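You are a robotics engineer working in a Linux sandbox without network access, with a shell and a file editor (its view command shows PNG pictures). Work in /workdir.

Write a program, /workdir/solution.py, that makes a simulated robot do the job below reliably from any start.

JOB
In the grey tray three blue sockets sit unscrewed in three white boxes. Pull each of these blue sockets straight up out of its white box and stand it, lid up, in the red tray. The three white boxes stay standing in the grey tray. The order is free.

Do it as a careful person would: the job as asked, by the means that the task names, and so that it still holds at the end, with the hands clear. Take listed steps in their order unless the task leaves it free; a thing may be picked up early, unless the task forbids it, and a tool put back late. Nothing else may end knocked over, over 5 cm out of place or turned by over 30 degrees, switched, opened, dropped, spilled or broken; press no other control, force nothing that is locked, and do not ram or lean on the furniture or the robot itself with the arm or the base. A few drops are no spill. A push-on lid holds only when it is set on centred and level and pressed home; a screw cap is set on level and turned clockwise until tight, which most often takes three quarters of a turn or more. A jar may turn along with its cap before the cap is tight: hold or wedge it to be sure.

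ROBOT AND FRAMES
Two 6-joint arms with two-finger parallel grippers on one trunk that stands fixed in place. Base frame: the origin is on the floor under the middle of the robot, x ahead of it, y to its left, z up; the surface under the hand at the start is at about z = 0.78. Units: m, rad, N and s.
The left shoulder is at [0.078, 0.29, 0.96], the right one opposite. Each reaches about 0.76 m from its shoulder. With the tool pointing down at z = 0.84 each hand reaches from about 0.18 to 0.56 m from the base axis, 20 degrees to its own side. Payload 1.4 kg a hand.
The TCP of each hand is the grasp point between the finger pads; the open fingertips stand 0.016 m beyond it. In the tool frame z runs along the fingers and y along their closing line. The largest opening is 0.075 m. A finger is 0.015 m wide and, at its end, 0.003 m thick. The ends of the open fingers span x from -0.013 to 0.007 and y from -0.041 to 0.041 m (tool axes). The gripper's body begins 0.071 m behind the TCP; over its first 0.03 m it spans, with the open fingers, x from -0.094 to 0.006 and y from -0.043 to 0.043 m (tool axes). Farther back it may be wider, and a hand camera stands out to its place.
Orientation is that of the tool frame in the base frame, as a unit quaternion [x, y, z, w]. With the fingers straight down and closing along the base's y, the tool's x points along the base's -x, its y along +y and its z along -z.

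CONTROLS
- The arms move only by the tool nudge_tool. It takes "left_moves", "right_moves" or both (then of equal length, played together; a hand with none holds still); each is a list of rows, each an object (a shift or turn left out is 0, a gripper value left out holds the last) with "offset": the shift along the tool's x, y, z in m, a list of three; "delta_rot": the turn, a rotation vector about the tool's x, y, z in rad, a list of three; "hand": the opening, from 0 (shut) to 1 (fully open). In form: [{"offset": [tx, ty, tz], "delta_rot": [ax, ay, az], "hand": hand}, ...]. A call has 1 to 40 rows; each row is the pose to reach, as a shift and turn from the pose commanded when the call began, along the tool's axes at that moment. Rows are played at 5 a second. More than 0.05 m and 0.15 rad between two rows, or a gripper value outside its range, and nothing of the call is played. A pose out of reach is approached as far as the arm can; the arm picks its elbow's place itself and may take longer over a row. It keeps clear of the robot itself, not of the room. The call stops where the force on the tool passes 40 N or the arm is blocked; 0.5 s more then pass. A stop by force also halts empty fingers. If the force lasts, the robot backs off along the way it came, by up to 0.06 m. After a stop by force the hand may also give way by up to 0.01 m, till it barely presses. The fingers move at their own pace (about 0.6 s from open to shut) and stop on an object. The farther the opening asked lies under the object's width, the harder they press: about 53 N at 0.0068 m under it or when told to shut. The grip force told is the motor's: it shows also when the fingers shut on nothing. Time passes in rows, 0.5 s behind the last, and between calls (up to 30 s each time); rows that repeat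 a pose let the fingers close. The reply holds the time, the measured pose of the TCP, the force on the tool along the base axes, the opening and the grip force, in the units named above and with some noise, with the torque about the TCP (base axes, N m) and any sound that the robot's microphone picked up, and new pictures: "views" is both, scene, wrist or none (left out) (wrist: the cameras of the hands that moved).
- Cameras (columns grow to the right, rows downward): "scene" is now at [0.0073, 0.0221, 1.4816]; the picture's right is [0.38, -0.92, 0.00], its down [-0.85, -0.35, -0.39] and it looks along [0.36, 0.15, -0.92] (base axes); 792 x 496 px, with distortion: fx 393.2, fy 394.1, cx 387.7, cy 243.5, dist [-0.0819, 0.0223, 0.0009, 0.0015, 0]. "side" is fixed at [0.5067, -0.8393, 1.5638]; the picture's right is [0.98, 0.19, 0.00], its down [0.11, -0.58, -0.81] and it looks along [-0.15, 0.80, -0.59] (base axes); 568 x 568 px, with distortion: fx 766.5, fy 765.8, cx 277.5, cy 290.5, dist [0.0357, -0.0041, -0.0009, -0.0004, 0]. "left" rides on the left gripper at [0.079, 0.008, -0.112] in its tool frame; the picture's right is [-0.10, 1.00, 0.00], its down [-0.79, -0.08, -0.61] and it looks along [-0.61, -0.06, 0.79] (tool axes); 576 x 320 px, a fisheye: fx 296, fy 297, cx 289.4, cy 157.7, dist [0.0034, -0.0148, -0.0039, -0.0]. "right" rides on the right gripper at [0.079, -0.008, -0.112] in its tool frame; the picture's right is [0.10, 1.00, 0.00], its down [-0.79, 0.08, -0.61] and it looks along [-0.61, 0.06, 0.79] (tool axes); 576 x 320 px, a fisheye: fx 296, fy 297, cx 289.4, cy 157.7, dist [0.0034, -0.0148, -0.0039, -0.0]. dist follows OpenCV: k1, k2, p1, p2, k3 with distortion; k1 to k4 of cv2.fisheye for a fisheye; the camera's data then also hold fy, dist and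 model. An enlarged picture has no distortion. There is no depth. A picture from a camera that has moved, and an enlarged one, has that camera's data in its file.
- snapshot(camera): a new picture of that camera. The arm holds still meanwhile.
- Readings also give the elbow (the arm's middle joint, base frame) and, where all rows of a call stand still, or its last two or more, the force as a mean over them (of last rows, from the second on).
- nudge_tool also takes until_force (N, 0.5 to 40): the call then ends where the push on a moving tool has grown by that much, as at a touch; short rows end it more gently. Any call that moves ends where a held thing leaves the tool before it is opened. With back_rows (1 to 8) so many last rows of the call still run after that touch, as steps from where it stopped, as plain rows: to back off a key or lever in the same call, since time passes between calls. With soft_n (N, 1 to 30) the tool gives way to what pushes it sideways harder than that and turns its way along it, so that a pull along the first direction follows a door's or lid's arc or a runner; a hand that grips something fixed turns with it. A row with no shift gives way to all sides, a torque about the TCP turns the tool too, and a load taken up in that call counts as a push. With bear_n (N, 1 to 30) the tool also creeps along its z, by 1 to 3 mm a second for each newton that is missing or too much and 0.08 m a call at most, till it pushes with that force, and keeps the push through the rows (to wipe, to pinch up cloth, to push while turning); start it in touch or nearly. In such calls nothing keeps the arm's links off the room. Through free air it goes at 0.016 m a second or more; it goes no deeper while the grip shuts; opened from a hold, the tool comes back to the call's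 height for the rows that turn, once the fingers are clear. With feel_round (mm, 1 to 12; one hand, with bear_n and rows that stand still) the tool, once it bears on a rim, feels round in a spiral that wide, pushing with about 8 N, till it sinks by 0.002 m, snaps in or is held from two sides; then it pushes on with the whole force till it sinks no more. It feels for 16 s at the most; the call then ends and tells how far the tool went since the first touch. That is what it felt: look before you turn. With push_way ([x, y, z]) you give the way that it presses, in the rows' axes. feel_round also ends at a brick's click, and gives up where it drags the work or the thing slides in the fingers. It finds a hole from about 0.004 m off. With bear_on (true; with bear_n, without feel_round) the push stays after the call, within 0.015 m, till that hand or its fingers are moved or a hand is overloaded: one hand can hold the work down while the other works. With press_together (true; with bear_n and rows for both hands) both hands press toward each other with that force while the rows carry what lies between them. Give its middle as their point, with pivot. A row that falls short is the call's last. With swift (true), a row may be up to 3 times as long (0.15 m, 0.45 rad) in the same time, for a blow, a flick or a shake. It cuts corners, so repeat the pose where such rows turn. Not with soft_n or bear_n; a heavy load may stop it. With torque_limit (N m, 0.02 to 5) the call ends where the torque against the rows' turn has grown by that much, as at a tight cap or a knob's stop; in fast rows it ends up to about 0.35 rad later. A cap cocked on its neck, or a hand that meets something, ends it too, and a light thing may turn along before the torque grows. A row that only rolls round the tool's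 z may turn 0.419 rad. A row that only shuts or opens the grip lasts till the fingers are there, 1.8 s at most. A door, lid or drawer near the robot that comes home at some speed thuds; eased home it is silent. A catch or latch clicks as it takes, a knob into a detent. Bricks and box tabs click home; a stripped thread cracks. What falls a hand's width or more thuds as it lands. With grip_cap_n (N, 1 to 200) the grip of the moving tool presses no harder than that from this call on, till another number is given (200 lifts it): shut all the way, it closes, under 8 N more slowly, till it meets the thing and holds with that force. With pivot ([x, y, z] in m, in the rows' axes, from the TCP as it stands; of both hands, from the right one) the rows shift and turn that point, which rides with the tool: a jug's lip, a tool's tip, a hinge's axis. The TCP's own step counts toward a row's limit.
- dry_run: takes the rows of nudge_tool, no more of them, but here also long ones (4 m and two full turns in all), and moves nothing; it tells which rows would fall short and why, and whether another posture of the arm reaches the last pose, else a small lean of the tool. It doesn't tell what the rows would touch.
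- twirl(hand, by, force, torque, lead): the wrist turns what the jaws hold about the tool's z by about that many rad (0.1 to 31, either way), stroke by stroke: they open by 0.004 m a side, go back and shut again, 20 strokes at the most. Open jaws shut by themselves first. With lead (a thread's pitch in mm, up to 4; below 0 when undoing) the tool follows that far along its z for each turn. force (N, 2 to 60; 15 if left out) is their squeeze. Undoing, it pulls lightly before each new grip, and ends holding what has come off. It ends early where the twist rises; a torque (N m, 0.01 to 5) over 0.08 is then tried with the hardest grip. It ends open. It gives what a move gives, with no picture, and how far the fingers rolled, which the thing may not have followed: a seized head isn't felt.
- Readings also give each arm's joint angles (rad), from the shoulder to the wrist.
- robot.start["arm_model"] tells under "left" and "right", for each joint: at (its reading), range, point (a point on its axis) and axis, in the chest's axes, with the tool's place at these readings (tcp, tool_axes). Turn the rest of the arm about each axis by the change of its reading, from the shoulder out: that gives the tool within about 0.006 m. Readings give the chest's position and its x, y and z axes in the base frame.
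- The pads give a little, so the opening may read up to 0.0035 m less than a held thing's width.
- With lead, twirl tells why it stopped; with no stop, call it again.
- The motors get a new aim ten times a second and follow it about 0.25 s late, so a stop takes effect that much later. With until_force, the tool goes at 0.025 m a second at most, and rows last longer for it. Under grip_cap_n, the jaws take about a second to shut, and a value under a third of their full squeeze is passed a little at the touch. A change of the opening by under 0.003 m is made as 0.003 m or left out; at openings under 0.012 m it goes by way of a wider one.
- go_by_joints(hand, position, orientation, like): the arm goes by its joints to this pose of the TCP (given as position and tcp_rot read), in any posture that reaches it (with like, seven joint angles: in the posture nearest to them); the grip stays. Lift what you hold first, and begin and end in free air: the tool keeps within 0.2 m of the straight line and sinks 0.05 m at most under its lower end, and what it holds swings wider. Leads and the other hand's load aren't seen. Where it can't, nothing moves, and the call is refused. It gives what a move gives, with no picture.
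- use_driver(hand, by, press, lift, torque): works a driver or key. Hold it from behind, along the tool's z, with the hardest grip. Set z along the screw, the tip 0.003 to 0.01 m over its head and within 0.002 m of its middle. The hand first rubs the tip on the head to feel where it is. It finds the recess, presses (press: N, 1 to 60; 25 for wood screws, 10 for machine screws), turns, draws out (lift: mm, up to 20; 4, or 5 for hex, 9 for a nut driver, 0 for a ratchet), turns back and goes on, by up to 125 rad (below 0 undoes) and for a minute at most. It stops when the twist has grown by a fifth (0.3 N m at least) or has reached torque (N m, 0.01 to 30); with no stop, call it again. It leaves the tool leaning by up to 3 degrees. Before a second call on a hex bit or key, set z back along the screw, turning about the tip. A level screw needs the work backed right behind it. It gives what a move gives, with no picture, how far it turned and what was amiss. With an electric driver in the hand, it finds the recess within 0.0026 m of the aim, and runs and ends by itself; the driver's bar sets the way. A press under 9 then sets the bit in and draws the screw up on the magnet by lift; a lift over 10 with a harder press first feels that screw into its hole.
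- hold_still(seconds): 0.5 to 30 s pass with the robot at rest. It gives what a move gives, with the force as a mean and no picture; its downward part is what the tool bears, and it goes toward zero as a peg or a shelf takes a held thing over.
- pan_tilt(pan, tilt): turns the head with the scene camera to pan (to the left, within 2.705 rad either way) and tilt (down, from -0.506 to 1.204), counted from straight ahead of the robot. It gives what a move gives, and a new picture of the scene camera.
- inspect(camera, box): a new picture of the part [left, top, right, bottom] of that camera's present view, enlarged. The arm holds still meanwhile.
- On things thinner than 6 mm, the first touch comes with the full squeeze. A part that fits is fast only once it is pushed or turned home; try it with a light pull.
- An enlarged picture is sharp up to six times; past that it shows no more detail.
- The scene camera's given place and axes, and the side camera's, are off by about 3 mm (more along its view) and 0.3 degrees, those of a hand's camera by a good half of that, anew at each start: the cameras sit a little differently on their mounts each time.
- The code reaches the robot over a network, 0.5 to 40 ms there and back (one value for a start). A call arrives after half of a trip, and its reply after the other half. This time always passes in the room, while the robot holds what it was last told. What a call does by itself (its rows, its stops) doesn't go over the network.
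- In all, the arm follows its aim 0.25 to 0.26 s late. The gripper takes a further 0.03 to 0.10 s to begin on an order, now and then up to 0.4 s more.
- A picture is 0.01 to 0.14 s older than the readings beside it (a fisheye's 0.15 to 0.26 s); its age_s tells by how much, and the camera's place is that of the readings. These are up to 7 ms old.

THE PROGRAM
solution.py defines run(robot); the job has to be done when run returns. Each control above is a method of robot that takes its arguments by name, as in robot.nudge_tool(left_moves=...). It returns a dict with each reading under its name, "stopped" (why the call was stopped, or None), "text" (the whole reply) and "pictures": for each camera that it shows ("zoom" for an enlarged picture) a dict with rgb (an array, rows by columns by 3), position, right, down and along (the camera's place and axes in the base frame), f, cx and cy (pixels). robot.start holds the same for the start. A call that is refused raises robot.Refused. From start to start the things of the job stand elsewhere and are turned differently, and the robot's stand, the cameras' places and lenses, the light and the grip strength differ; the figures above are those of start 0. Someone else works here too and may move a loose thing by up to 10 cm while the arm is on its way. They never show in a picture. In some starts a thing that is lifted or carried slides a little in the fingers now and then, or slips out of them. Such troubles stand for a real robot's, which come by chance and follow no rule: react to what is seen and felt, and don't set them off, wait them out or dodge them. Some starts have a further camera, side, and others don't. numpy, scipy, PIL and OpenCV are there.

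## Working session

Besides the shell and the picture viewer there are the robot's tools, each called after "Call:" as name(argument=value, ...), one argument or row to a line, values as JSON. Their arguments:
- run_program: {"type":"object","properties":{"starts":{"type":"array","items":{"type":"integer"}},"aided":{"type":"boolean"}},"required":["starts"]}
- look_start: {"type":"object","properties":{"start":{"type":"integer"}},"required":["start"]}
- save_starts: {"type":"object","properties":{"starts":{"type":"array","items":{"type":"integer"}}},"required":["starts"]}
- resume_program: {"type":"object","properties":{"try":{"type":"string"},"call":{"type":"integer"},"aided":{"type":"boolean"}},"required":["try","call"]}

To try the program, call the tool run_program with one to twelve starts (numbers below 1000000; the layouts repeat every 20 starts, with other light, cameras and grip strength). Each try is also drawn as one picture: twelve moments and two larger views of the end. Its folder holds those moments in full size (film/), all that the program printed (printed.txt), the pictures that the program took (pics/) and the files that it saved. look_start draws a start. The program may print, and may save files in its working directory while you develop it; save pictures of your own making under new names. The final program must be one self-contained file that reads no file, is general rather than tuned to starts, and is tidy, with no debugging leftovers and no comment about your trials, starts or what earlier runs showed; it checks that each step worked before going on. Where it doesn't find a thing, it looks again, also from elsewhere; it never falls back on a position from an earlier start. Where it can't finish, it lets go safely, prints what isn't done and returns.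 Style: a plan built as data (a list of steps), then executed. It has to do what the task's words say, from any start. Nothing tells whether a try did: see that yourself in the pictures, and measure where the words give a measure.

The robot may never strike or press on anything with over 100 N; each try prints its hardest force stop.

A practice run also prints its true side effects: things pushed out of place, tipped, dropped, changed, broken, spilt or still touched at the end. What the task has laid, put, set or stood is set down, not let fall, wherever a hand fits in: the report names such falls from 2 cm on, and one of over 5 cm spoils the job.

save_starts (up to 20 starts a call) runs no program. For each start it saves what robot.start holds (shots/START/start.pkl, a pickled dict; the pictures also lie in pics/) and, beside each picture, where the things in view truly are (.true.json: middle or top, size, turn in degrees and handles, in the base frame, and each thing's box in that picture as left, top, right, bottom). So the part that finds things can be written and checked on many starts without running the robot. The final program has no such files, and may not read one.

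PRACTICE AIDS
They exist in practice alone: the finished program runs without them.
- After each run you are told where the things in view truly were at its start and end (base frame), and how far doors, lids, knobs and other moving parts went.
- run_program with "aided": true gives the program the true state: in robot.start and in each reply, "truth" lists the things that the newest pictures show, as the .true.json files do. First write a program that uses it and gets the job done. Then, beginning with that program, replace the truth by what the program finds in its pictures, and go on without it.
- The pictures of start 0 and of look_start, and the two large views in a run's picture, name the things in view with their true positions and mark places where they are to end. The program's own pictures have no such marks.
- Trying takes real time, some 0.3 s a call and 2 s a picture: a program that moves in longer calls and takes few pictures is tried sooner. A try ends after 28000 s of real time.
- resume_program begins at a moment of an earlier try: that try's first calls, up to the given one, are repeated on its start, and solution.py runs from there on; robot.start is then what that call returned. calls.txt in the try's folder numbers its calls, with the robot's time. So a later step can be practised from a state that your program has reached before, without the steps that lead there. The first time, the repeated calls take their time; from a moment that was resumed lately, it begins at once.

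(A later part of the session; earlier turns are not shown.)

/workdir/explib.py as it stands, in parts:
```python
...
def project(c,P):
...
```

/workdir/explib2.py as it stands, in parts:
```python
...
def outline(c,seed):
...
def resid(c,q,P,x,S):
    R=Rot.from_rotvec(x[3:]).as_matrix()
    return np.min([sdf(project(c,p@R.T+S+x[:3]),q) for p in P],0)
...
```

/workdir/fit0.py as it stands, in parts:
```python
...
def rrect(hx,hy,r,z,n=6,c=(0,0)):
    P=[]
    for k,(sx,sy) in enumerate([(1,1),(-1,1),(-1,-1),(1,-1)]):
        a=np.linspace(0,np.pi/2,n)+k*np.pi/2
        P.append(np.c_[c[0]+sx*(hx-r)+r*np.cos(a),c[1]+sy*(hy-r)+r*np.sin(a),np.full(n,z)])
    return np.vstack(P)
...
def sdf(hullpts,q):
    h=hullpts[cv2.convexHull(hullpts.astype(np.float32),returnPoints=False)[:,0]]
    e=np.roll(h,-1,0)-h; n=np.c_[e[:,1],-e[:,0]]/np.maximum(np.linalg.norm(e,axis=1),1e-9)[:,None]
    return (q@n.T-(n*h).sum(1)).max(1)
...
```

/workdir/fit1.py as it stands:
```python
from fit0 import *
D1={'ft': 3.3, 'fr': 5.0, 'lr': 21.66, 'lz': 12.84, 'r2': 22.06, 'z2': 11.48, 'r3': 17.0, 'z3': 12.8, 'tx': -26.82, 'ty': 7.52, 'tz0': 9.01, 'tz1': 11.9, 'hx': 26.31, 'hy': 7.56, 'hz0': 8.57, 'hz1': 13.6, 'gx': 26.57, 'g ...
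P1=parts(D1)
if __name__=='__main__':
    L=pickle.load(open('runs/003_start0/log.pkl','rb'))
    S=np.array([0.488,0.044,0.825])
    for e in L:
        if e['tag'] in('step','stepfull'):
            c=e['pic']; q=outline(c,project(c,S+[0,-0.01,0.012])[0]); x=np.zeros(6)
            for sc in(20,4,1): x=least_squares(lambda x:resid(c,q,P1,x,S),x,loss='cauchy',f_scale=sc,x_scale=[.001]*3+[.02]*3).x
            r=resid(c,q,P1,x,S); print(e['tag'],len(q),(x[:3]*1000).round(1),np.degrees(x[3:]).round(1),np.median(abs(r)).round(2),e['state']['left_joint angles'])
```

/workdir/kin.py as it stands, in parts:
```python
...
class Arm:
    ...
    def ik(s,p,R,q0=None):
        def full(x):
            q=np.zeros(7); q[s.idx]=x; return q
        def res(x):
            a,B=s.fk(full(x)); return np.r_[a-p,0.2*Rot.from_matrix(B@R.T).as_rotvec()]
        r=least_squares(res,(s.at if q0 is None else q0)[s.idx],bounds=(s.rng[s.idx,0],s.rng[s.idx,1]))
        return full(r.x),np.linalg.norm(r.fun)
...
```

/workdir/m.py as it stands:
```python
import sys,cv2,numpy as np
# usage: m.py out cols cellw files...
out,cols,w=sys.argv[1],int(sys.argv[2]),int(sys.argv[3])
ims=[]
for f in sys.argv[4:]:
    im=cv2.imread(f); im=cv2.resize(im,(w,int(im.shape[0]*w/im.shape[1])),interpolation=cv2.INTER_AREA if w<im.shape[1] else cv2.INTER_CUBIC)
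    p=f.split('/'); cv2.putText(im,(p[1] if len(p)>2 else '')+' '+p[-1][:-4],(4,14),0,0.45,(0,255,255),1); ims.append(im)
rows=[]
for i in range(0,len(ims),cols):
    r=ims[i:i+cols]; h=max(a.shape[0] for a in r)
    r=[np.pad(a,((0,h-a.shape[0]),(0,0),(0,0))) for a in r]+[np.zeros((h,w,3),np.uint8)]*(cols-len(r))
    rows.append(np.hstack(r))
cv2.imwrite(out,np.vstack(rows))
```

View /workdir/d/m1.png

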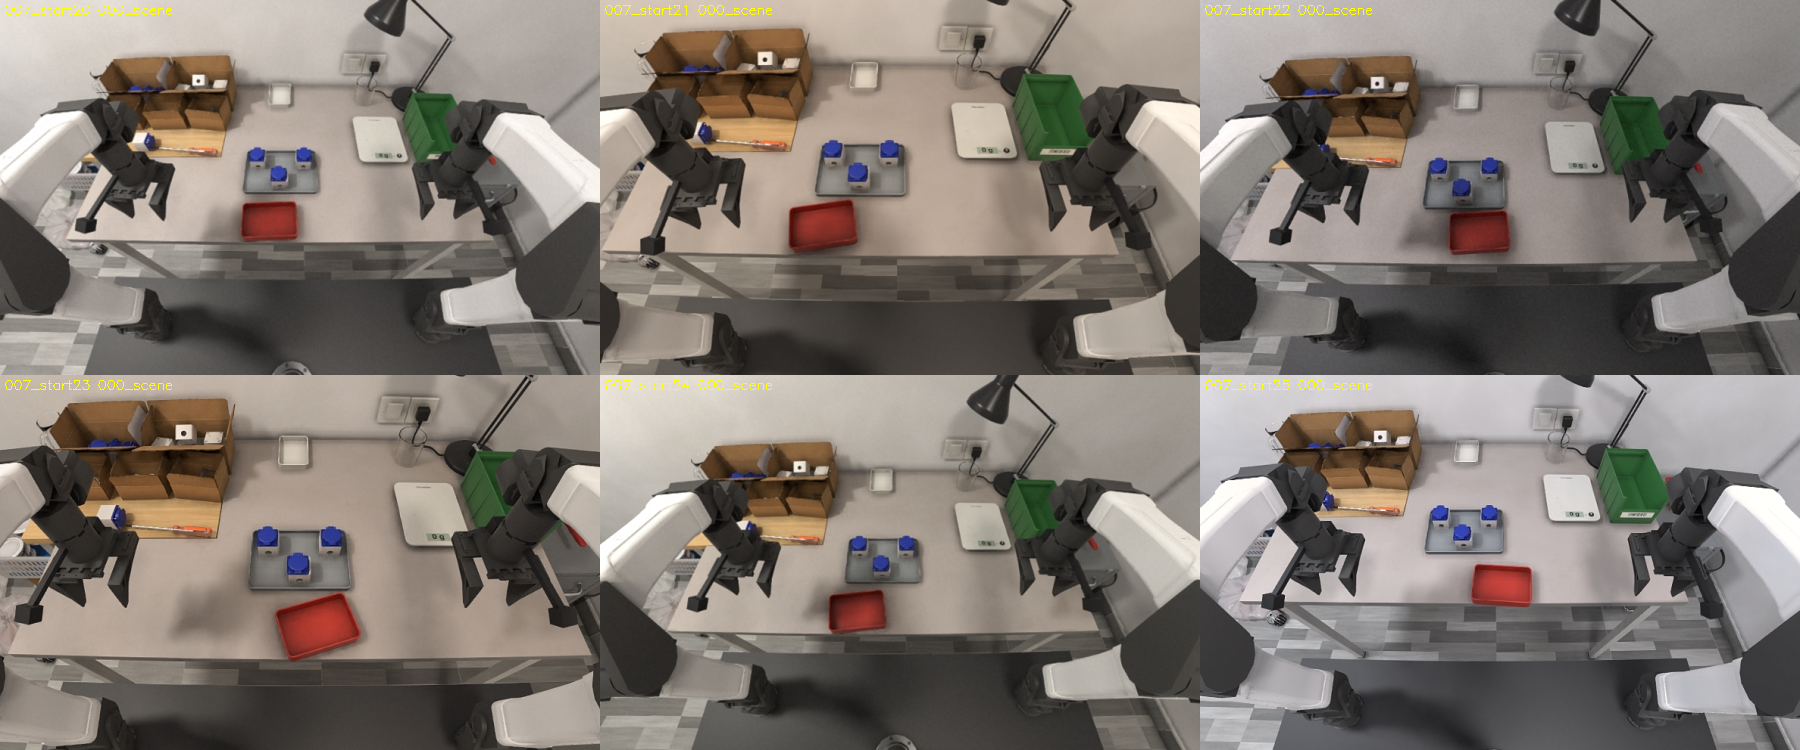

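View /workdir/d/m2.png

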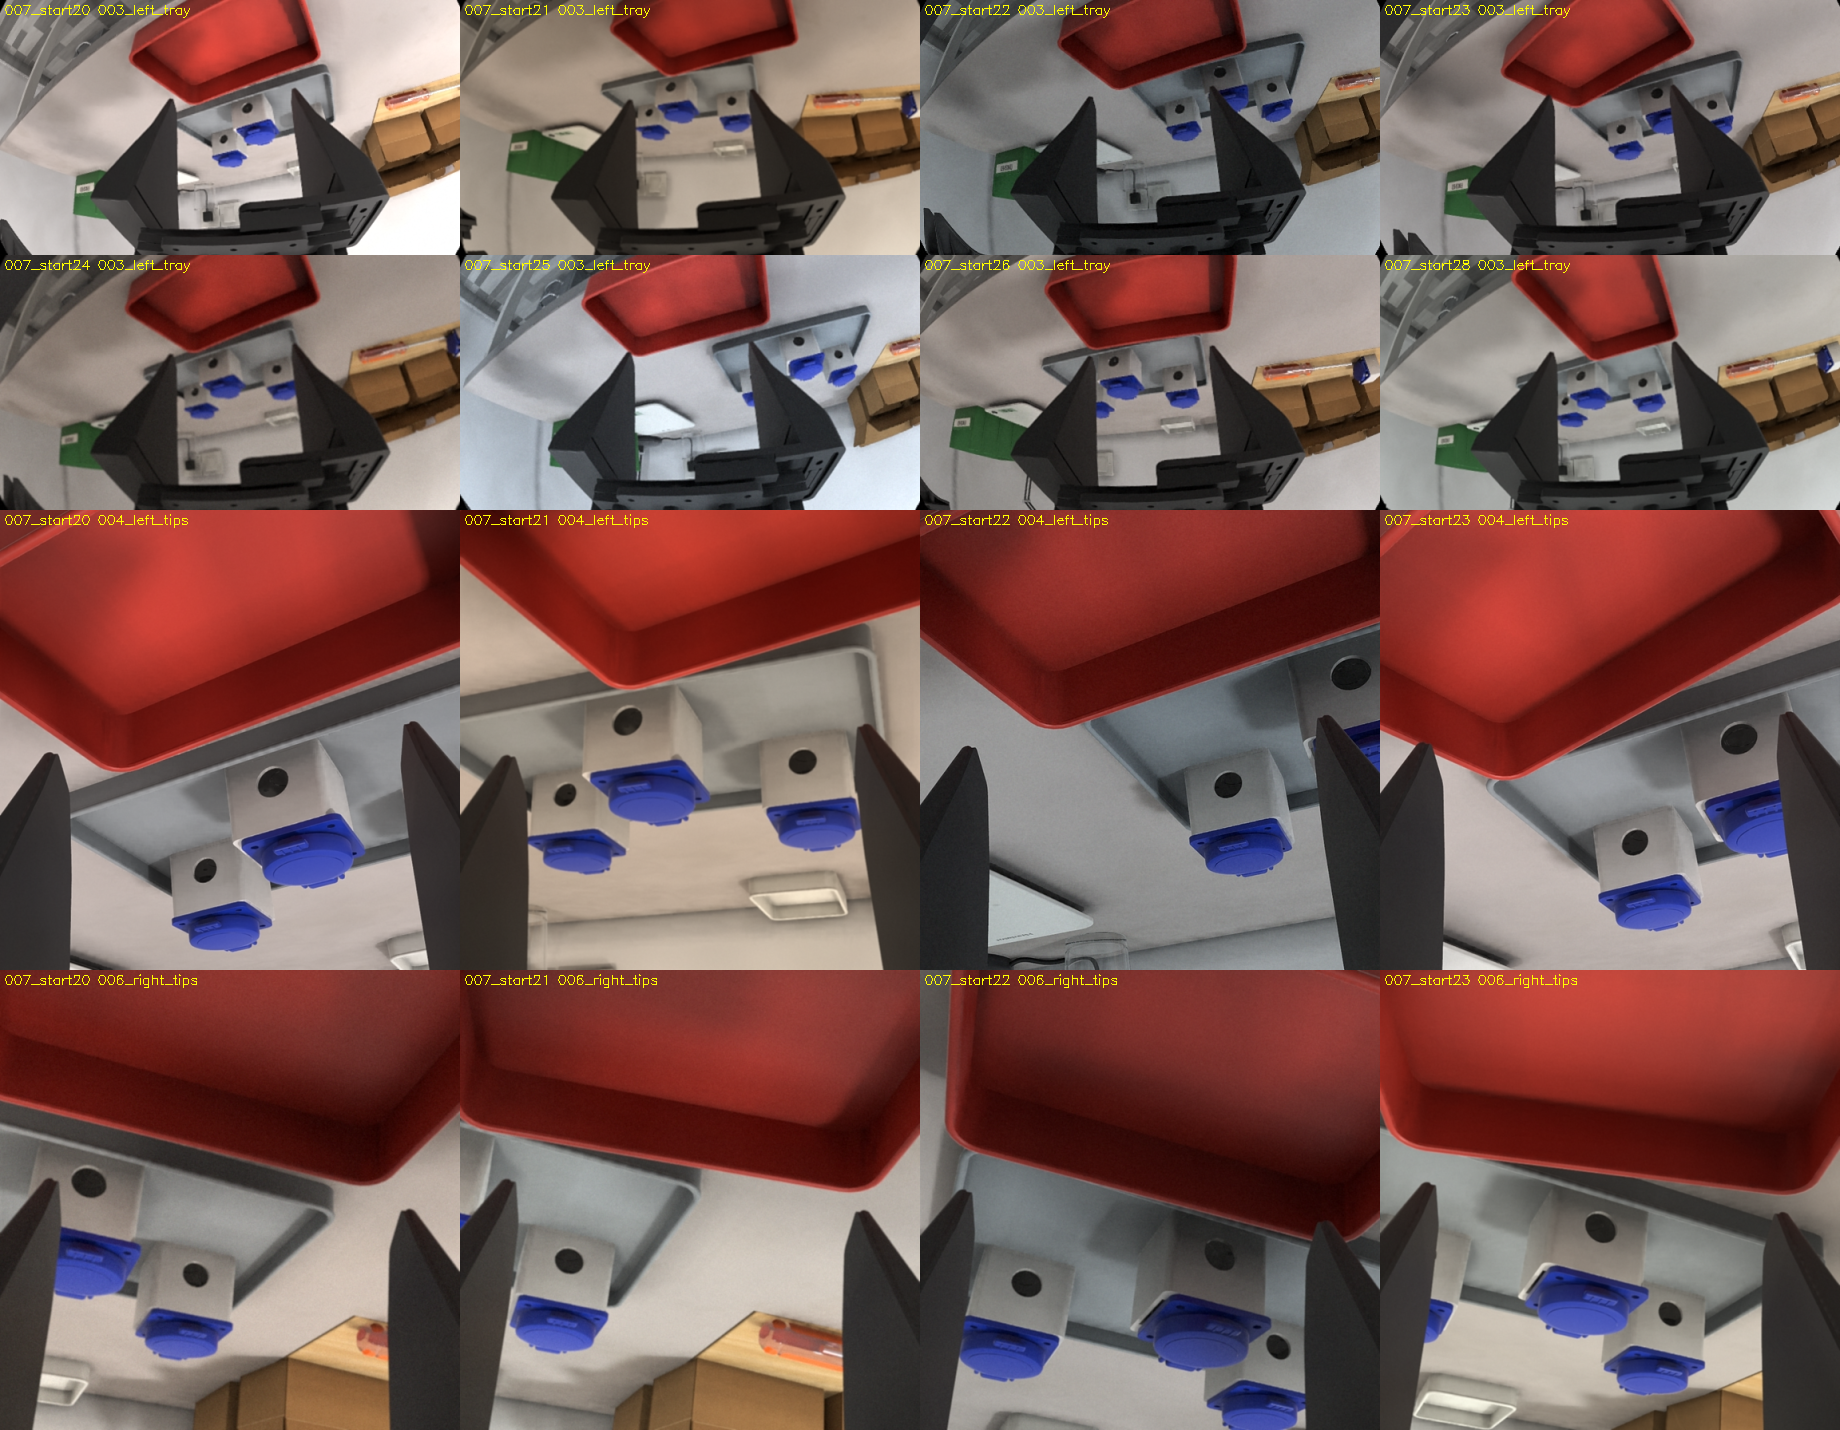

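```bash
cd /workdir && cat > an1.py <<'E'
from fit1 import *
from kin import Arm
import glob
st=pickle.load(open('shots/0/start.pkl','rb'))
for run in ['003_start0','005_start0','006_start0']:
    L=pickle.load(open(f'runs/{run}/log.pkl','rb'))
    print(run,[(e['tag'],e['camera'][0] if 'camera' in e else '') for e in L])
E
python an1.py; python - <<'E'
import pickle,numpy as np
st=pickle.load(open('/workdir/shots/0/start.pkl','rb'))
m=st['arm_model']['left']
for k,v in m.items(): print(k,v)
print({k:(v if k!='rgb' else v.shape) for k,v in st['pictures']['left'].items()})
print(st.keys())
E
```

```text
003_start0 [('full0', 'l'), ('z0', 'l'), ('s0', 's'), ('full1', 'l'), ('z1', 'l'), ('s1', 's'), ('full2', 'l'), ('z2', 'l'), ('s2', 's'), ('full3', 'l'), ('z3', 'l'), ('s3', 's'), ('full4', 'l'), ('z4', 'l'), ('s4', 's'), ('full5', 'l'), ('z5', 'l'), ('s5', 's'), ('full6', 'l'), ('z6', 'l'), ('s6', 's'), ('stepfull', 'l'), ('step', 'l'), ('stepfull', 'l'), ('step', 'l'), ('stepfull', 'l'), ('step', 'l'), ('stepfull', 'l'), ('step', 'l'), ('stepfull', 'l'), ('step', 'l'), ('stepfull', 'l'), ('step', 'l'), ('stepfull', 'l'), ('step', 'l'), ('stepfull', 'l'), ('step', 'l'), ('stepfull', 'l'), ('step', 'l'), ('stepfull', 'l'), ('step', 'l'), ('open1', 'l'), ('fing1', 'l'), ('open0.6', 'l'), ('fing0.6', 'l'), ('open0.3', 'l'), ('fing0.3', 'l'), ('open0', 'l'), ('fing0', 'l')]
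005_start0 [('lidafull', 'l'), ('lida', 'l'), ('lidbfull', 'l'), ('lidb', 'l'), ('lidcfull', 'l'), ('lidc', 'l'), ('liddfull', 'l'), ('lidd', 'l'), ('lids0', 's'), ('lids1', 's'), ('lidefull', 'l'), ('lide', 'l'), ('lids2', 's'), ('lidh0', 'l'), ('lids3', 's'), ('lidh1', 'l'), ('lids4', 's'), ('lidh2', 'l'), ('lids5', 's'), ('lids60', 's'), ('lids61', 's'), ('lids62', 's'), ('lids63', 's'), ('flangeafull', 'l'), ('flangea', 'l'), ('flangebfull', 'l'), ('flangeb', 'l'), ('flangecfull', 'l'), ('flangec', 'l'), ('flangedfull', 'l'), ('flanged', 'l'), ('flanges0', 's'), ('flanges1', 's'), ('flangeefull', 'l'), ('flangee', 'l'), ('flanges2', 's'), ('flangeh0', 'l'), ('flanges3', 's'), ('flangeh1', 'l'), ('flanges4', 's'), ('flangeh2', 'l'), ('flanges5', 's'), ('flanges60', 's'), ('flanges61', 's'), ('flanges62', 's'), ('flanges63', 's')]
006_start0 [('Aafull', 'l'), ('Aa', 'l'), ('Abfull', 'l'), ('Ab', 'l'), ('Adfull', 'l'), ('Ad', 'l'), ('As1', 's'), ('Aefull', 'l'), ('Ae', 'l'), ('As2', 's'), ('Ah0', 'l'), ('As3', 's'), ('Ah1', 'l'), ('As4', 's'), ('Ah2', 'l'), ('As5', 's'), ('As60', 's'), ('As61', 's'), ('As62', 's'), ('As63', 's'), ('As64', 's'), ('Ah5', 'l'), ('Bafull', 'l'), ('Ba', 'l'), ('Bbfull', 'l'), ('Bb', 'l'), ('Bdfull', 'l'), ('Bd', 'l'), ('Bs1', 's'), ('Befull', 'l'), ('Be', 'l'), ('Bs2', 's'), ('Bh0', 'l'), ('Bs3', 's'), ('Bh1', 'l'), ('Bs4', 's'), ('Bh2', 'l'), ('Bs5', 's'), ('Bs60', 's'), ('Bs61', 's'), ('Bs62', 's'), ('Bs63', 's'), ('Bs64', 's'), ('Bh5', 'l')]
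at [0.49463, 0.1864, 0.0, 1.67203, 1.27723, 1.57656, 0.49148]
range [[-2.58309, 3.01942], [-1.53589, 2.05949], [0.0, 0.0], [0.03491, 3.05433], [-1.53589, 1.53589], [0.03491, 3.10669], [-2.05949, 2.05949]]
point [[0.06, 0.3, -0.0409], [0.0776, 0.2905, 0.0], [0.0776, 0.2905, 0.0], [0.1206, 0.2673, 0.2594], [0.3424, 0.1477, 0.2475], [0.3776, 0.1287, 0.1737], [0.3431, 0.1476, 0.1382]]
axis [[0.0, 0.0, -1.0], [0.4747, 0.8802, 0.0], [0.0, 0.0, 0.0], [0.4747, 0.8802, 0.0], [0.4747, 0.8802, 0.0], [0.8802, -0.4747, 0.006], [-0.008, -0.0022, 1.0]]
slides [False, False, False, False, False, False, False]
tcp [0.3001, 0.148, 0.0068]
tool_axes [[-1.0, 0.0031, -0.008], [0.0031, 1.0, 0.0022], [0.008, 0.0022, -1.0]]
{'position': array([0.2202, 0.1552, 1.0782]), 'right': array([0.1019, 0.9948, 0.0035]), 'down': array([ 0.7822, -0.0823,  0.6176]), 'along': array([ 0.6146, -0.0603, -0.7865]), 'f': 296.0, 'cx': 289.4, 'cy': 157.7, 'fy': 297.0, 'dist': array([ 0.0034, -0.0148, -0.0039, -0.    ]), 'model': 'fisheye', 'age_s': 0.171, 'rgb': (320, 576, 3)}
dict_keys(['stopped', 'text', 'time', 'left_position', 'left_tcp_rot', 'left_wrist_force', 'left_wrist_torque', 'left_opening', 'left_grip_force', 'left_joint angles', 'left_elbow', 'right_position', 'right_tcp_rot', 'right_wrist_force', 'right_wrist_torque', 'right_opening', 'right_grip_force', 'right_joint angles', 'right_elbow', 'chest position', 'chest axes', 'head pan, tilt', 'pictures', 'arm_model'])
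```

```bash
cd /workdir && cat > an1.py <<'E'
from fit1 import *
from kin import Arm
st=pickle.load(open('shots/0/start.pkl','rb'))
A=Arm(st,'left')
S0=np.array([[0.488,0.044,0.825],[0.565,-0.037,0.825],[0.565,0.117,0.825]])
rows=[]
for run,tags in [('003_start0',['z0','z1','z2','z3','z4','z5','z6','step']),('005_start0',['lida','lidb','lidd','flangea','flanged']),('006_start0',['Aa','Ad','Ba','Bd'])]:
    L=pickle.load(open(f'runs/{run}/log.pkl','rb'))
    for e in L:
        if e['tag'] not in tags: continue
        c=e['pic']; s=e['state']; p=np.array(s['left_position']); R=Rot.from_quat(s['left_tcp_rot']).as_matrix()
        S=S0[np.argmin(np.linalg.norm(project(c,S0)-np.array(c['rgb'].shape[1::-1])/2,axis=1))]
        try: q=outline(c,project(c,S+[0,-0.005,0.011])[0])
        except Exception as ex: print(ex); continue
        x=np.zeros(6)
        for sc in(20,4,1): x=least_squares(lambda x:resid(c,q,P1,x,S),x,loss='cauchy',f_scale=sc,x_scale=[.001]*3+[.02]*3).x
        Q=Rot.from_rotvec(x[3:]).as_matrix()
        pt=S+Q.T@(p-S-x[:3]); Rt=Q.T@R
        q0,_=A.ik(p,R,np.array(s['left_joint angles'])); q1,err=A.ik(pt,Rt,q0)
        print(run[:3],e['tag'].ljust(8),np.median(abs(resid(c,q,P1,x,S))).round(2),'q',q0[A.idx].round(2),'dq mrad',((q1-q0)[A.idx]*1000).round(0),'dp',((pt-p)*1000).round(1),'dr',-np.degrees(x[3:]).round(1))
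E
python an1.py
```

```text
003 z0       0.08 q [0.59 0.64 1.3  0.83 1.8  0.55] dq mrad [ -17.   30.  -37.   43.  -17. -111.] dp [ 1.3 10.5 -4.7] dr [ 2.9  2.2 -5.2]
003 z1       0.09 q [0.57 0.73 1.26 0.78 1.8  0.53] dq mrad [ -12.   32.  -45.   49.  -16. -109.] dp [ 0.2  8.4 -4.6] dr [ 2.9  2.3 -5.4]
003 z2       0.09 q [0.62 0.59 1.62 0.36 1.95 0.51] dq mrad [ -20.   29.  -32.   39.  -23. -114.] dp [ 2.4 11.  -7.6] dr [ 4.3  2.4 -4.7]
003 z3       0.08 q [ 0.53  0.62  1.48  0.51  1.54 -0.07] dq mrad [ -13.   36.  -49.   56.  -18. -108.] dp [ 3.3  7.4 -5.7] dr [ 2.9  0.8 -5.2]
003 z4       0.16 q [0.62 0.81 1.13 0.97 2.03 1.08] dq mrad [ -19.   40.  -62.   63.  -21. -111.] dp [-1.  10.5 -4.2] dr [ 3.   4.2 -4.8]
003 z5       0.11 q [0.53 0.97 0.8  1.18 1.69 0.53] dq mrad [ -10.   49.  -80.   67.  -11. -105.] dp [-0.3  8.3 -3.1] dr [ 1.7  2.1 -5.5]
003 z6       0.15 q [0.72 0.4  1.95 0.07 2.1  0.52] dq mrad [ -24.   29.  -30.   39.  -29. -117.] dp [ 3.8 10.8 -8.5] dr [ 5.4  2.5 -4.2]
003 step     0.09 q [0.59 0.65 1.34 0.69 1.86 0.52] dq mrad [ -12.   31.  -38.   43.  -17. -110.] dp [ 0.6  8.5 -5.9] dr [ 3.5  2.2 -5.2]
003 step     0.08 q [0.59 0.66 1.31 0.7  1.86 0.52] dq mrad [ -12.   31.  -39.   43.  -17. -110.] dp [ 0.6  8.5 -5.9] dr [ 3.5  2.2 -5.2]
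003 step     0.08 q [0.59 0.67 1.31 0.7  1.86 0.52] dq mrad [ -13.   31.  -39.   44.  -17. -110.] dp [ 0.7  8.9 -6. ] dr [ 3.5  2.2 -5.2]
003 step     0.09 q [0.58 0.67 1.32 0.7  1.85 0.52] dq mrad [ -11.   31.  -38.   44.  -16. -109.] dp [ 0.1  8.5 -6. ] dr [ 3.5  2.3 -5.2]
003 step     0.09 q [0.58 0.67 1.33 0.7  1.86 0.52] dq mrad [ -12.   31.  -37.   42.  -16. -109.] dp [ 0.1  8.4 -6.1] dr [ 3.4  2.3 -5.2]
003 step     0.08 q [0.58 0.67 1.33 0.7  1.86 0.52] dq mrad [ -13.   31.  -38.   43.  -17. -109.] dp [ 0.6  8.9 -6.1] dr [ 3.4  2.3 -5.1]
003 step     0.09 q [0.58 0.67 1.33 0.7  1.86 0.52] dq mrad [ -14.   32.  -40.   44.  -17. -110.] dp [ 0.9  9.1 -5.9] dr [ 3.4  2.3 -5.1]
003 step     0.09 q [0.58 0.67 1.33 0.69 1.86 0.52] dq mrad [ -13.   31.  -40.   45.  -16. -110.] dp [ 0.8  9.2 -5.8] dr [ 3.5  2.3 -5.1]
003 step     0.08 q [0.58 0.66 1.33 0.69 1.86 0.52] dq mrad [ -14.   31.  -39.   44.  -17. -110.] dp [ 0.8  9.2 -5.9] dr [ 3.5  2.3 -5.1]
003 step     0.07 q [0.58 0.67 1.38 0.63 1.86 0.52] dq mrad [ -15.   30.  -40.   45.  -18. -111.] dp [ 1.1  9.6 -5.6] dr [ 3.5  2.3 -5.1]
005 lida     0.09 q [0.56 0.76 1.1  0.95 1.77 0.53] dq mrad [ -16.   33.  -45.   48.  -15. -108.] dp [ 1.2 10.7 -4.2] dr [ 2.6  2.2 -5.1]
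005 lidb     0.09 q [0.59 0.77 1.25 0.77 1.8  0.65] dq mrad [ -18.   35.  -46.   49.  -17. -112.] dp [ 1.1 11.2 -5.7] dr [ 2.9  2.4 -5.2]
005 lidd     0.12 q [0.58 0.75 1.32 0.7  1.79 0.65] dq mrad [ -13.   35.  -45.   50.  -17. -111.] dp [-0.2  9.1 -6.1] dr [ 3.   2.4 -5.4]
005 flangea  0.08 q [0.37 0.86 0.94 0.9  1.74 0.34] dq mrad [ -9.  47. -72.  64. -18. -96.] dp [-0.4  6.4 -5.5] dr [ 2.3  2.4 -4.9]
005 flanged  0.12 q [0.39 0.84 1.21 0.63 1.76 0.45] dq mrad [ -12.   41.  -61.   63.  -19. -103.] dp [-0.8  8.1 -6.4] dr [ 2.7  2.7 -5. ]
006 Aa       0.09 q [0.56 0.76 1.1  0.95 1.77 0.53] dq mrad [ -16.   33.  -44.   48.  -14. -109.] dp [ 0.7 10.9 -4.7] dr [ 2.7  2.2 -5.1]
006 Ad       0.1 q [0.58 0.76 1.28 0.74 1.79 0.64] dq mrad [ -13.   33.  -46.   50.  -17. -110.] dp [-0.  9. -5.] dr [ 2.9  2.3 -5.4]
006 Ba       0.09 q [0.37 0.85 0.95 0.9  1.74 0.34] dq mrad [  -9.   46.  -72.   63.  -17. -100.] dp [-0.3  6.8 -5.1] dr [ 2.4  2.3 -5. ]
006 Bd       0.08 q [0.39 0.84 1.16 0.68 1.75 0.44] dq mrad [ -12.   40.  -61.   61.  -17. -101.] dp [-0.5  8.2 -5.8] dr [ 2.7  2.5 -4.9]
```

```bash
cd /workdir && cat > an2.py <<'E'
import pickle,numpy as np,cv2
from scipy.spatial.transform import Rotation as Rot
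from explib import project
ims=[]
for s in range(20,32):
    L=pickle.load(open(f'runs/007_start{s}/log.pkl','rb')); row=[]
    for e in L:
        if e['tag'].endswith('tips'):
            side=e['side']; c=e['pic']; st=e['state']; p=np.array(st[side+'_position']); R=Rot.from_quat(st[side+'_tcp_rot']).as_matrix()
            for sg in(-1,1):
                u,v=project(c,p+R@[0.004,sg*0.039,0.016])[0]
                im=cv2.getRectSubPix(c['rgb'],(70,70),(float(u),float(v+15)))[:,:,::-1]
                im=(255*(im/255.)**0.6).astype(np.uint8)
                im=cv2.resize(im,None,fx=2.2,fy=2.2,interpolation=cv2.INTER_CUBIC); cv2.circle(im,(77,44),2,(0,255,0),-1); row.append(im)
            if s==20: print(side,R.T@(c['position']-p),R.T@c['right'],R.T@c['down'],R.T@c['along'],c['f'],c['rgb'].shape,st[side+'_opening'])
    ims.append(np.vstack(row))
cv2.imwrite('d/m1.png',np.hstack(ims))
E
python an2.py
```

```text
left [ 0.07914074  0.00721035 -0.11208744] [-0.09852559  0.99510889  0.00115551] [-0.78679331 -0.077129   -0.61226137] [-0.60921464 -0.06132828  0.79059424] 839.9 (576, 576, 3) 0.075
right [ 0.07895482 -0.00705804 -0.11343342] [0.09653134 0.99539152 0.00122981] [-0.7871037   0.07705951 -0.61204818] [-0.60925817  0.05812557  0.79085184] 839.9 (576, 576, 3) 0.075
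```

View /workdir/d/m1.png

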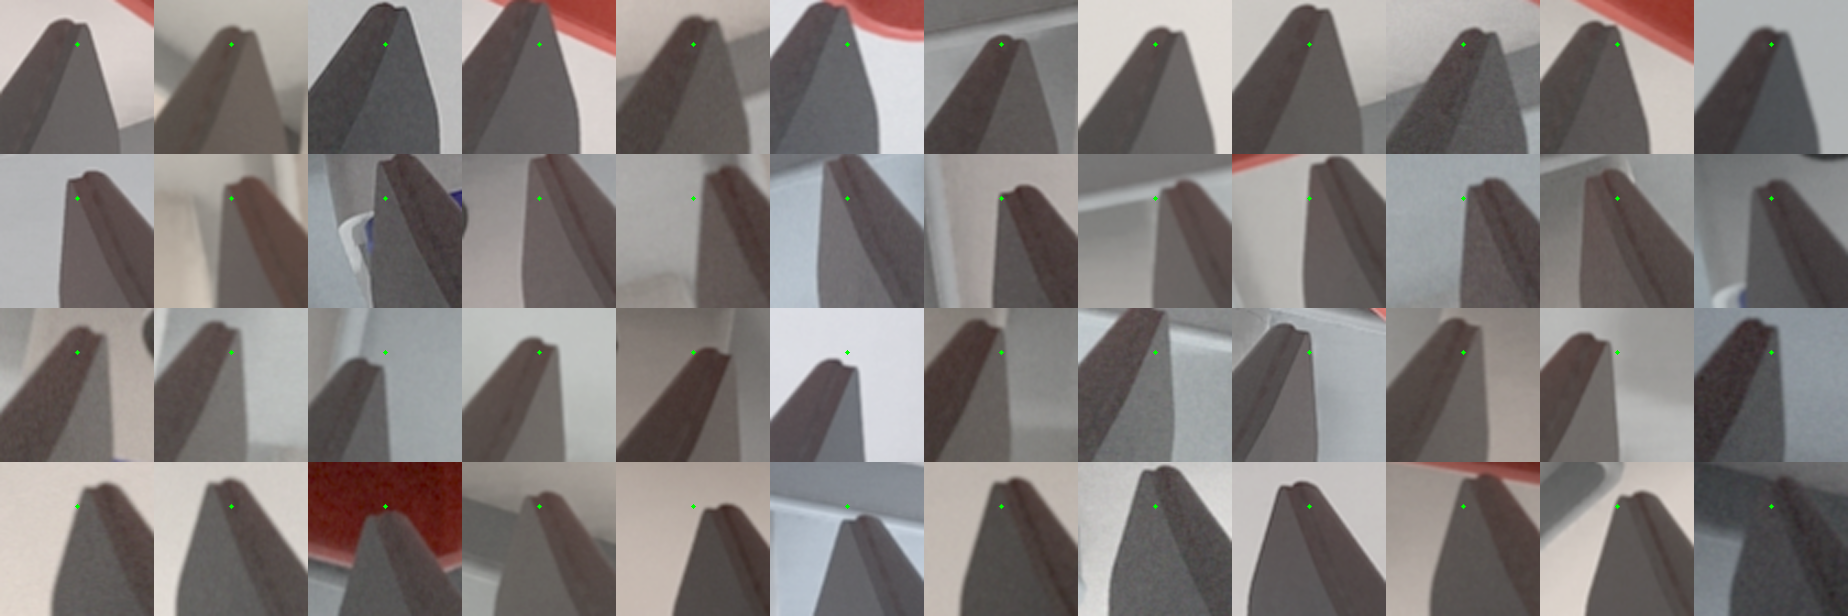

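```bash
cd /workdir && cat > an3.py <<'E'
import pickle,numpy as np,cv2
from scipy.spatial.transform import Rotation as Rot
from explib import project
from scipy.ndimage import map_coordinates
# outline of each fingertip, thrown on the plane z=0.016 of the tool frame
out={}
for s in range(20,32):
    L=pickle.load(open(f'runs/007_start{s}/log.pkl','rb'))
    for e in L:
        if not e['tag'].endswith('tips'): continue
        side=e['side']; m=1 if side=='left' else -1; c=e['pic']; st=e['state']; p=np.array(st[side+'_position']); R=Rot.from_quat(st[side+'_tcp_rot']).as_matrix()
        for sg in(-1,1):
            xs=np.arange(-8,14.01,0.05); ys=np.arange(28,54.01,0.05)
            X,Y=np.meshgrid(xs,ys,indexing='ij')
            uv=project(c,p+(np.c_[X.ravel(),sg*Y.ravel(),np.full(X.size,16)]/1000)@R.T)
            g=map_coordinates(c['rgb'].astype(float).mean(2),[uv[:,1],uv[:,0]],order=1,mode='nearest').reshape(X.shape)
            out[s,side,sg*m]=g
pickle.dump(out,open('d/tips.pkl','wb'))
rows=[]
for k in(-1,1):
    r=[]
    for key in [(20,'left'),(27,'left'),(23,'right'),(25,'right'),(20,'right')]:
        g=out[key+(k,)]; im=cv2.cvtColor(np.clip(g*1.2,0,255).astype(np.uint8),cv2.COLOR_GRAY2BGR)
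        for x in range(-8,14,2): cv2.line(im,(0,int((x+8)*20)),(8,int((x+8)*20)),(0,255,0)); cv2.putText(im,str(x),(10,int((x+8)*20)+4),0,0.4,(0,255,0))
        for y in range(28,54,2): cv2.putText(im,str(y),(int((y-28)*20)-8,430),0,0.4,(0,0,255))
        r.append(im)
    rows.append(np.hstack(r[:3]))
cv2.imwrite('d/m1.png',np.vstack(rows))
# contour at half contrast
for k in(-1,1):
  for key in [(20,'left'),(27,'left'),(23,'right')]:
    g=out[key+(k,)]; t=(np.percentile(g,12)+np.percentile(g[-120:],50))/2
    cs=max(cv2.findContours((g<t).astype(np.uint8),cv2.RETR_EXTERNAL,cv2.CHAIN_APPROX_NONE)[0],key=len)
    ap=cv2.approxPolyDP(cs,2.5,True)[:,0]
    print(k,key,[(round(float(a[1]*.05-8),1),round(float(a[0]*.05+28),1)) for a in ap])
E
python an3.py
```

```text
-1 (20, 'left') [(-1.8, 28.0), (-4.5, 37.5), (-4.4, 37.6), (5.6, 37.7), (5.9, 38.0), (5.9, 38.6), (6.4, 39.2), (6.4, 39.9), (6.0, 40.7), (-8.0, 54.0), (-8.0, 29.6), (-7.5, 28.0)]
-1 (27, 'left') [(4.9, 36.5), (5.0, 37.2), (5.6, 38.0), (5.5, 38.8), (5.1, 39.4), (-8.0, 51.9), (-8.0, 36.9), (-4.7, 36.4)]
-1 (23, 'right') [(-8.0, 53.0), (-8.0, 38.2), (-5.8, 37.8), (-3.1, 37.6), (-2.6, 37.4), (-2.3, 35.8), (-1.8, 34.8), (-1.6, 32.8), (-1.3, 32.0), (-0.3, 28.0), (5.5, 28.0), (4.5, 32.5), (4.1, 33.5), (3.9, 35.4), (3.5, 36.1), (3.2, 37.4), (4.8, 37.8), (4.9, 38.5), (5.4, 39.1), (5.4, 39.8), (5.1, 40.6), (1.6, 44.2), (1.8, 44.8), (1.2, 45.5), (0.8, 47.8), (0.2, 49.2), (-0.4, 50.0), (-5.3, 51.6), (-5.4, 51.2), (-6.1, 51.5)]
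1 (20, 'left') [(8.0, 28.0), (14.0, 28.0), (14.0, 54.0), (13.5, 54.0), (14.0, 49.0), (13.9, 48.3), (13.4, 47.3), (13.2, 45.9), (12.8, 45.2), (12.6, 43.7), (12.2, 42.9), (11.8, 41.0), (11.2, 39.8), (11.2, 39.0), (10.9, 38.3), (10.6, 36.6), (10.2, 35.9), (9.9, 34.1), (9.4, 33.0), (9.2, 31.6), (8.8, 31.0), (8.5, 29.3)]
1 (27, 'left') [(-8.0, 51.9), (-8.0, 42.6), (-7.5, 42.5), (-7.7, 42.2), (-7.1, 41.9), (-7.2, 41.5), (-6.7, 41.2), (-6.5, 41.5), (-6.5, 41.7), (-6.1, 41.9), (-5.9, 41.6), (-5.7, 41.7), (-4.9, 40.8), (-4.0, 41.4), (-3.5, 41.1), (-2.8, 41.3), (-2.7, 40.9), (-2.9, 40.6), (-3.5, 41.0), (-3.7, 40.8), (-4.4, 41.0), (-4.3, 40.5), (-3.5, 40.9), (-3.3, 40.4), (-3.1, 40.2), (-3.1, 39.9), (-2.2, 40.6), (-1.8, 40.5), (-1.9, 40.2), (-2.2, 40.3), (-2.2, 40.0), (-1.9, 39.9), (-1.6, 40.0), (-1.3, 39.6), (-0.9, 39.8), (-1.4, 40.0), (-0.8, 40.2), (-0.3, 40.0), (-0.1, 40.2), (0.3, 39.9), (-0.2, 39.7), (2.1, 39.5), (3.3, 39.6), (3.4, 39.9), (3.5, 39.6), (4.6, 39.7), (4.8, 40.5), (5.2, 40.9), (5.2, 41.4), (4.5, 42.5)]
1 (23, 'right') [(-8.0, 50.2), (-8.0, 37.7), (-6.5, 37.4), (4.7, 37.5), (4.8, 38.4), (5.3, 39.0), (5.2, 39.6), (4.9, 40.3), (-3.5, 46.8), (-4.0, 47.4)]
```

View /workdir/d/m1.png

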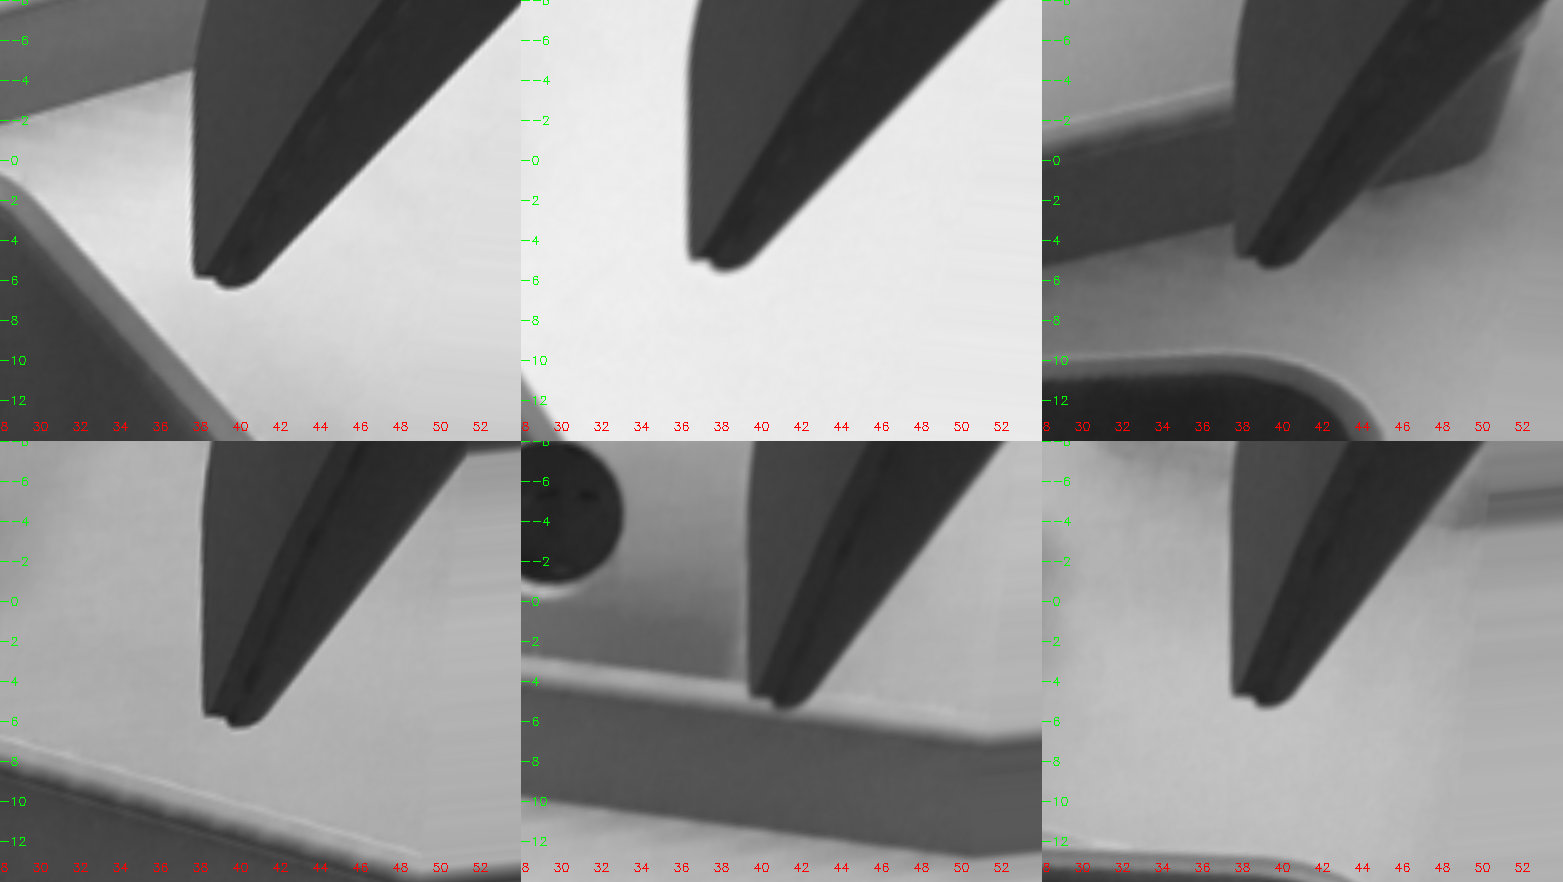

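```bash
cd /workdir && cat > an4.py <<'E'
from fit0 import *
def routline(c):
    im=c['rgb'].astype(np.float32); b=im[...,0]-np.maximum(im[...,1],im[...,2])
    m=((b>0.35*im[...,0])&(b>18)&(im[...,1]<im[...,2]+0.15*im[...,0])).astype(np.uint8)
    n,lab,st,_=cv2.connectedComponentsWithStats(m); l=1+np.argmax(st[1:,4])
    cs=max(cv2.findContours((lab==l).astype(np.uint8),cv2.RETR_EXTERNAL,cv2.CHAIN_APPROX_NONE)[0],key=len)[:,0].astype(float)
    t=np.roll(cs,-3,0)-np.roll(cs,3,0); nn=np.c_[-t[:,1],t[:,0]]/np.maximum(np.linalg.norm(t,axis=1),1e-9)[:,None]
    cs,nn=cs[::3],nn[::3]
    s=np.arange(-3,3.01,0.25); Q=cs[:,None]+nn[:,None]*s[None,:,None]
    pr=map_coordinates(b,[Q[...,1],Q[...,0]],order=1,mode='nearest')
    hi,lo=pr[:,:4].mean(1),pr[:,-4:].mean(1)
    off=-3+0.25*(np.clip((pr-lo[:,None])/np.maximum(hi-lo,1)[:,None],0,1).sum(1)-0.5)
    h,w=m.shape; ok=(hi-lo>15)&(cs.min(1)>5)&(cs[:,0]<w-6)&(cs[:,1]<h-6)
    return (cs+nn*off[:,None])[ok]
def norm(c,q):
    a,b=(q[:,0]-c['cx'])/c['f'],(q[:,1]-c['cy'])/c.get('fy',c['f'])
    if c.get('model')=='fisheye':
        td=np.hypot(a,b); t=td.copy(); k=c['dist']
        for i in range(8): t=td/(1+k[0]*t**2+k[1]*t**4+k[2]*t**6+k[3]*t**8)
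        a,b=a*np.tan(t)/td,b*np.tan(t)/td
    return np.c_[a,b]*c['f']
def pin(c,P):
    P=P-c['position']; z=P@c['along']; return np.c_[P@c['right']/z,P@c['down']/z]*c['f']
def tray(d): return np.vstack([rrect(d[0],d[1],d[2],0),rrect(d[0]-d[3],d[1]-d[3],d[2],-d[4])])/1000
V=[]
for s in range(20,32):
    for e in pickle.load(open(f'runs/007_start{s}/log.pkl','rb')):
        if e['tag'] in('tray','left_tray','right_tray'):
            T=[t for t in e['truth'] if t['name']=='red reject tray' and 'centre' in t]
            if T: T0=T[0]
            V.append((s,e['tag'],e['pic'],norm(e['pic'],routline(e['pic'])),np.r_[T0['centre'][:2],0.81],T0['yaw']))
def res(v,d,x):
    s,tag,c,q,C,yaw=v
    R=Rot.from_rotvec(x[3:]).as_matrix()@Rot.from_euler('z',yaw,degrees=True).as_matrix()
    return sdf(pin(c,tray(d)@R.T+C+x[:3]),q)
def pose(v,d):
    x=np.zeros(6); w=np.r_[0,0,1/0.003,1/0.005,1/0.005,0] if v[1]=='tray' else np.zeros(6)
    for sc in(20,4,1): x=least_squares(lambda x:np.r_[res(v,d,x),x*w],x,loss='cauchy',f_scale=sc,x_scale=[.001]*3+[.02]*3).x
    return x
for d in ([80,55,8,0,30],[80,55,10,0,30],[80,55,12,0,30],[80,55,10,1,30],[80,55,10,2,30],[80,55,10,3,30]):
    print(d,[np.mean([np.mean(np.minimum(abs(res(v,d,pose(v,d))),2)) for v in V[:18] if (v[1]=='tray')==k]).round(3) for k in(True,False)])
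d=[80,55,10,0,30]
for v in V[:18]:
    x=pose(v,d); print(v[0],v[1],(x[:3]*1000).round(1),np.degrees(x[3:]).round(1),np.median(abs(res(v,d,x))).round(2),len(v[3]))
E
python an4.py; python m.py d/m2.png 3 600 d/007_start2{0,3,8}/002_tray.png d/006_start0/*h5.png d/006_start0/*Bh2.png
```

```text
[80, 55, 8, 0, 30] [np.float64(0.373), np.float64(0.405)]
[80, 55, 10, 0, 30] [np.float64(0.331), np.float64(0.324)]
[80, 55, 12, 0, 30] [np.float64(0.249), np.float64(0.248)]
[80, 55, 10, 1, 30] [np.float64(0.326), np.float64(0.314)]
[80, 55, 10, 2, 30] [np.float64(0.414), np.float64(0.355)]
[80, 55, 10, 3, 30] [np.float64(0.55), np.float64(0.394)]
20 tray [-3.1  3.9  3.9] [ 0.1  1.6 -0.2] 0.15 291
20 left_tray [ -0.1 -10.9   7.8] [-3.9 -1.4  4.2] 0.17 132
20 right_tray [-4.6  7.8  1.3] [1.4 2.2 0.1] 0.23 116
21 tray [-1.4  1.2 -1. ] [-0.2 -0.9 -0.6] 0.16 349
21 left_tray [ 2.  10.4 -7.6] [ 2.4  3.  -2.4] 0.23 104
21 right_tray [-2.2 14.3  8. ] [2.7 0.7 0.4] 0.27 120
22 tray [-0.8 -2.2  4.3] [-0.1  1.4 -0.5] 0.17 316
22 left_tray [-3.1  1.6 -3.3] [-1.9  2.3  1.3] 0.2 118
22 right_tray [-3.9 27.4 17. ] [ 4.5 -2.9 -0.6] 0.23 144
23 tray [-3.8 -4.8  1.1] [ 1.2 -1.3  0.4] 0.32 385
23 left_tray [ -5.8 -23.5  11.2] [-3.8 -1.6  1.7] 0.21 127
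23 right_tray [-1.8 11.5  3. ] [ 2.6  1.  -1.1] 0.32 123
24 tray [-8.4 -5.2  8.8] [ 0.1  1.9 -0.1] 0.13 295
24 left_tray [ -5.6 -12.2   6.1] [-5.2  0.   2.1] 0.14 123
24 right_tray [-0.6 11.   8.4] [0.2 0.5 2. ] 0.2 119
25 tray [2.7 1.2 4.6] [0.1 0.5 0.1] 0.1 310
25 left_tray [ -2.  -15.1   7.6] [-3.4 -1.   1.8] 0.22 132
25 right_tray [-0.1 -5.1 -2.6] [-1.4  2.9  2.9] 0.19 112
```

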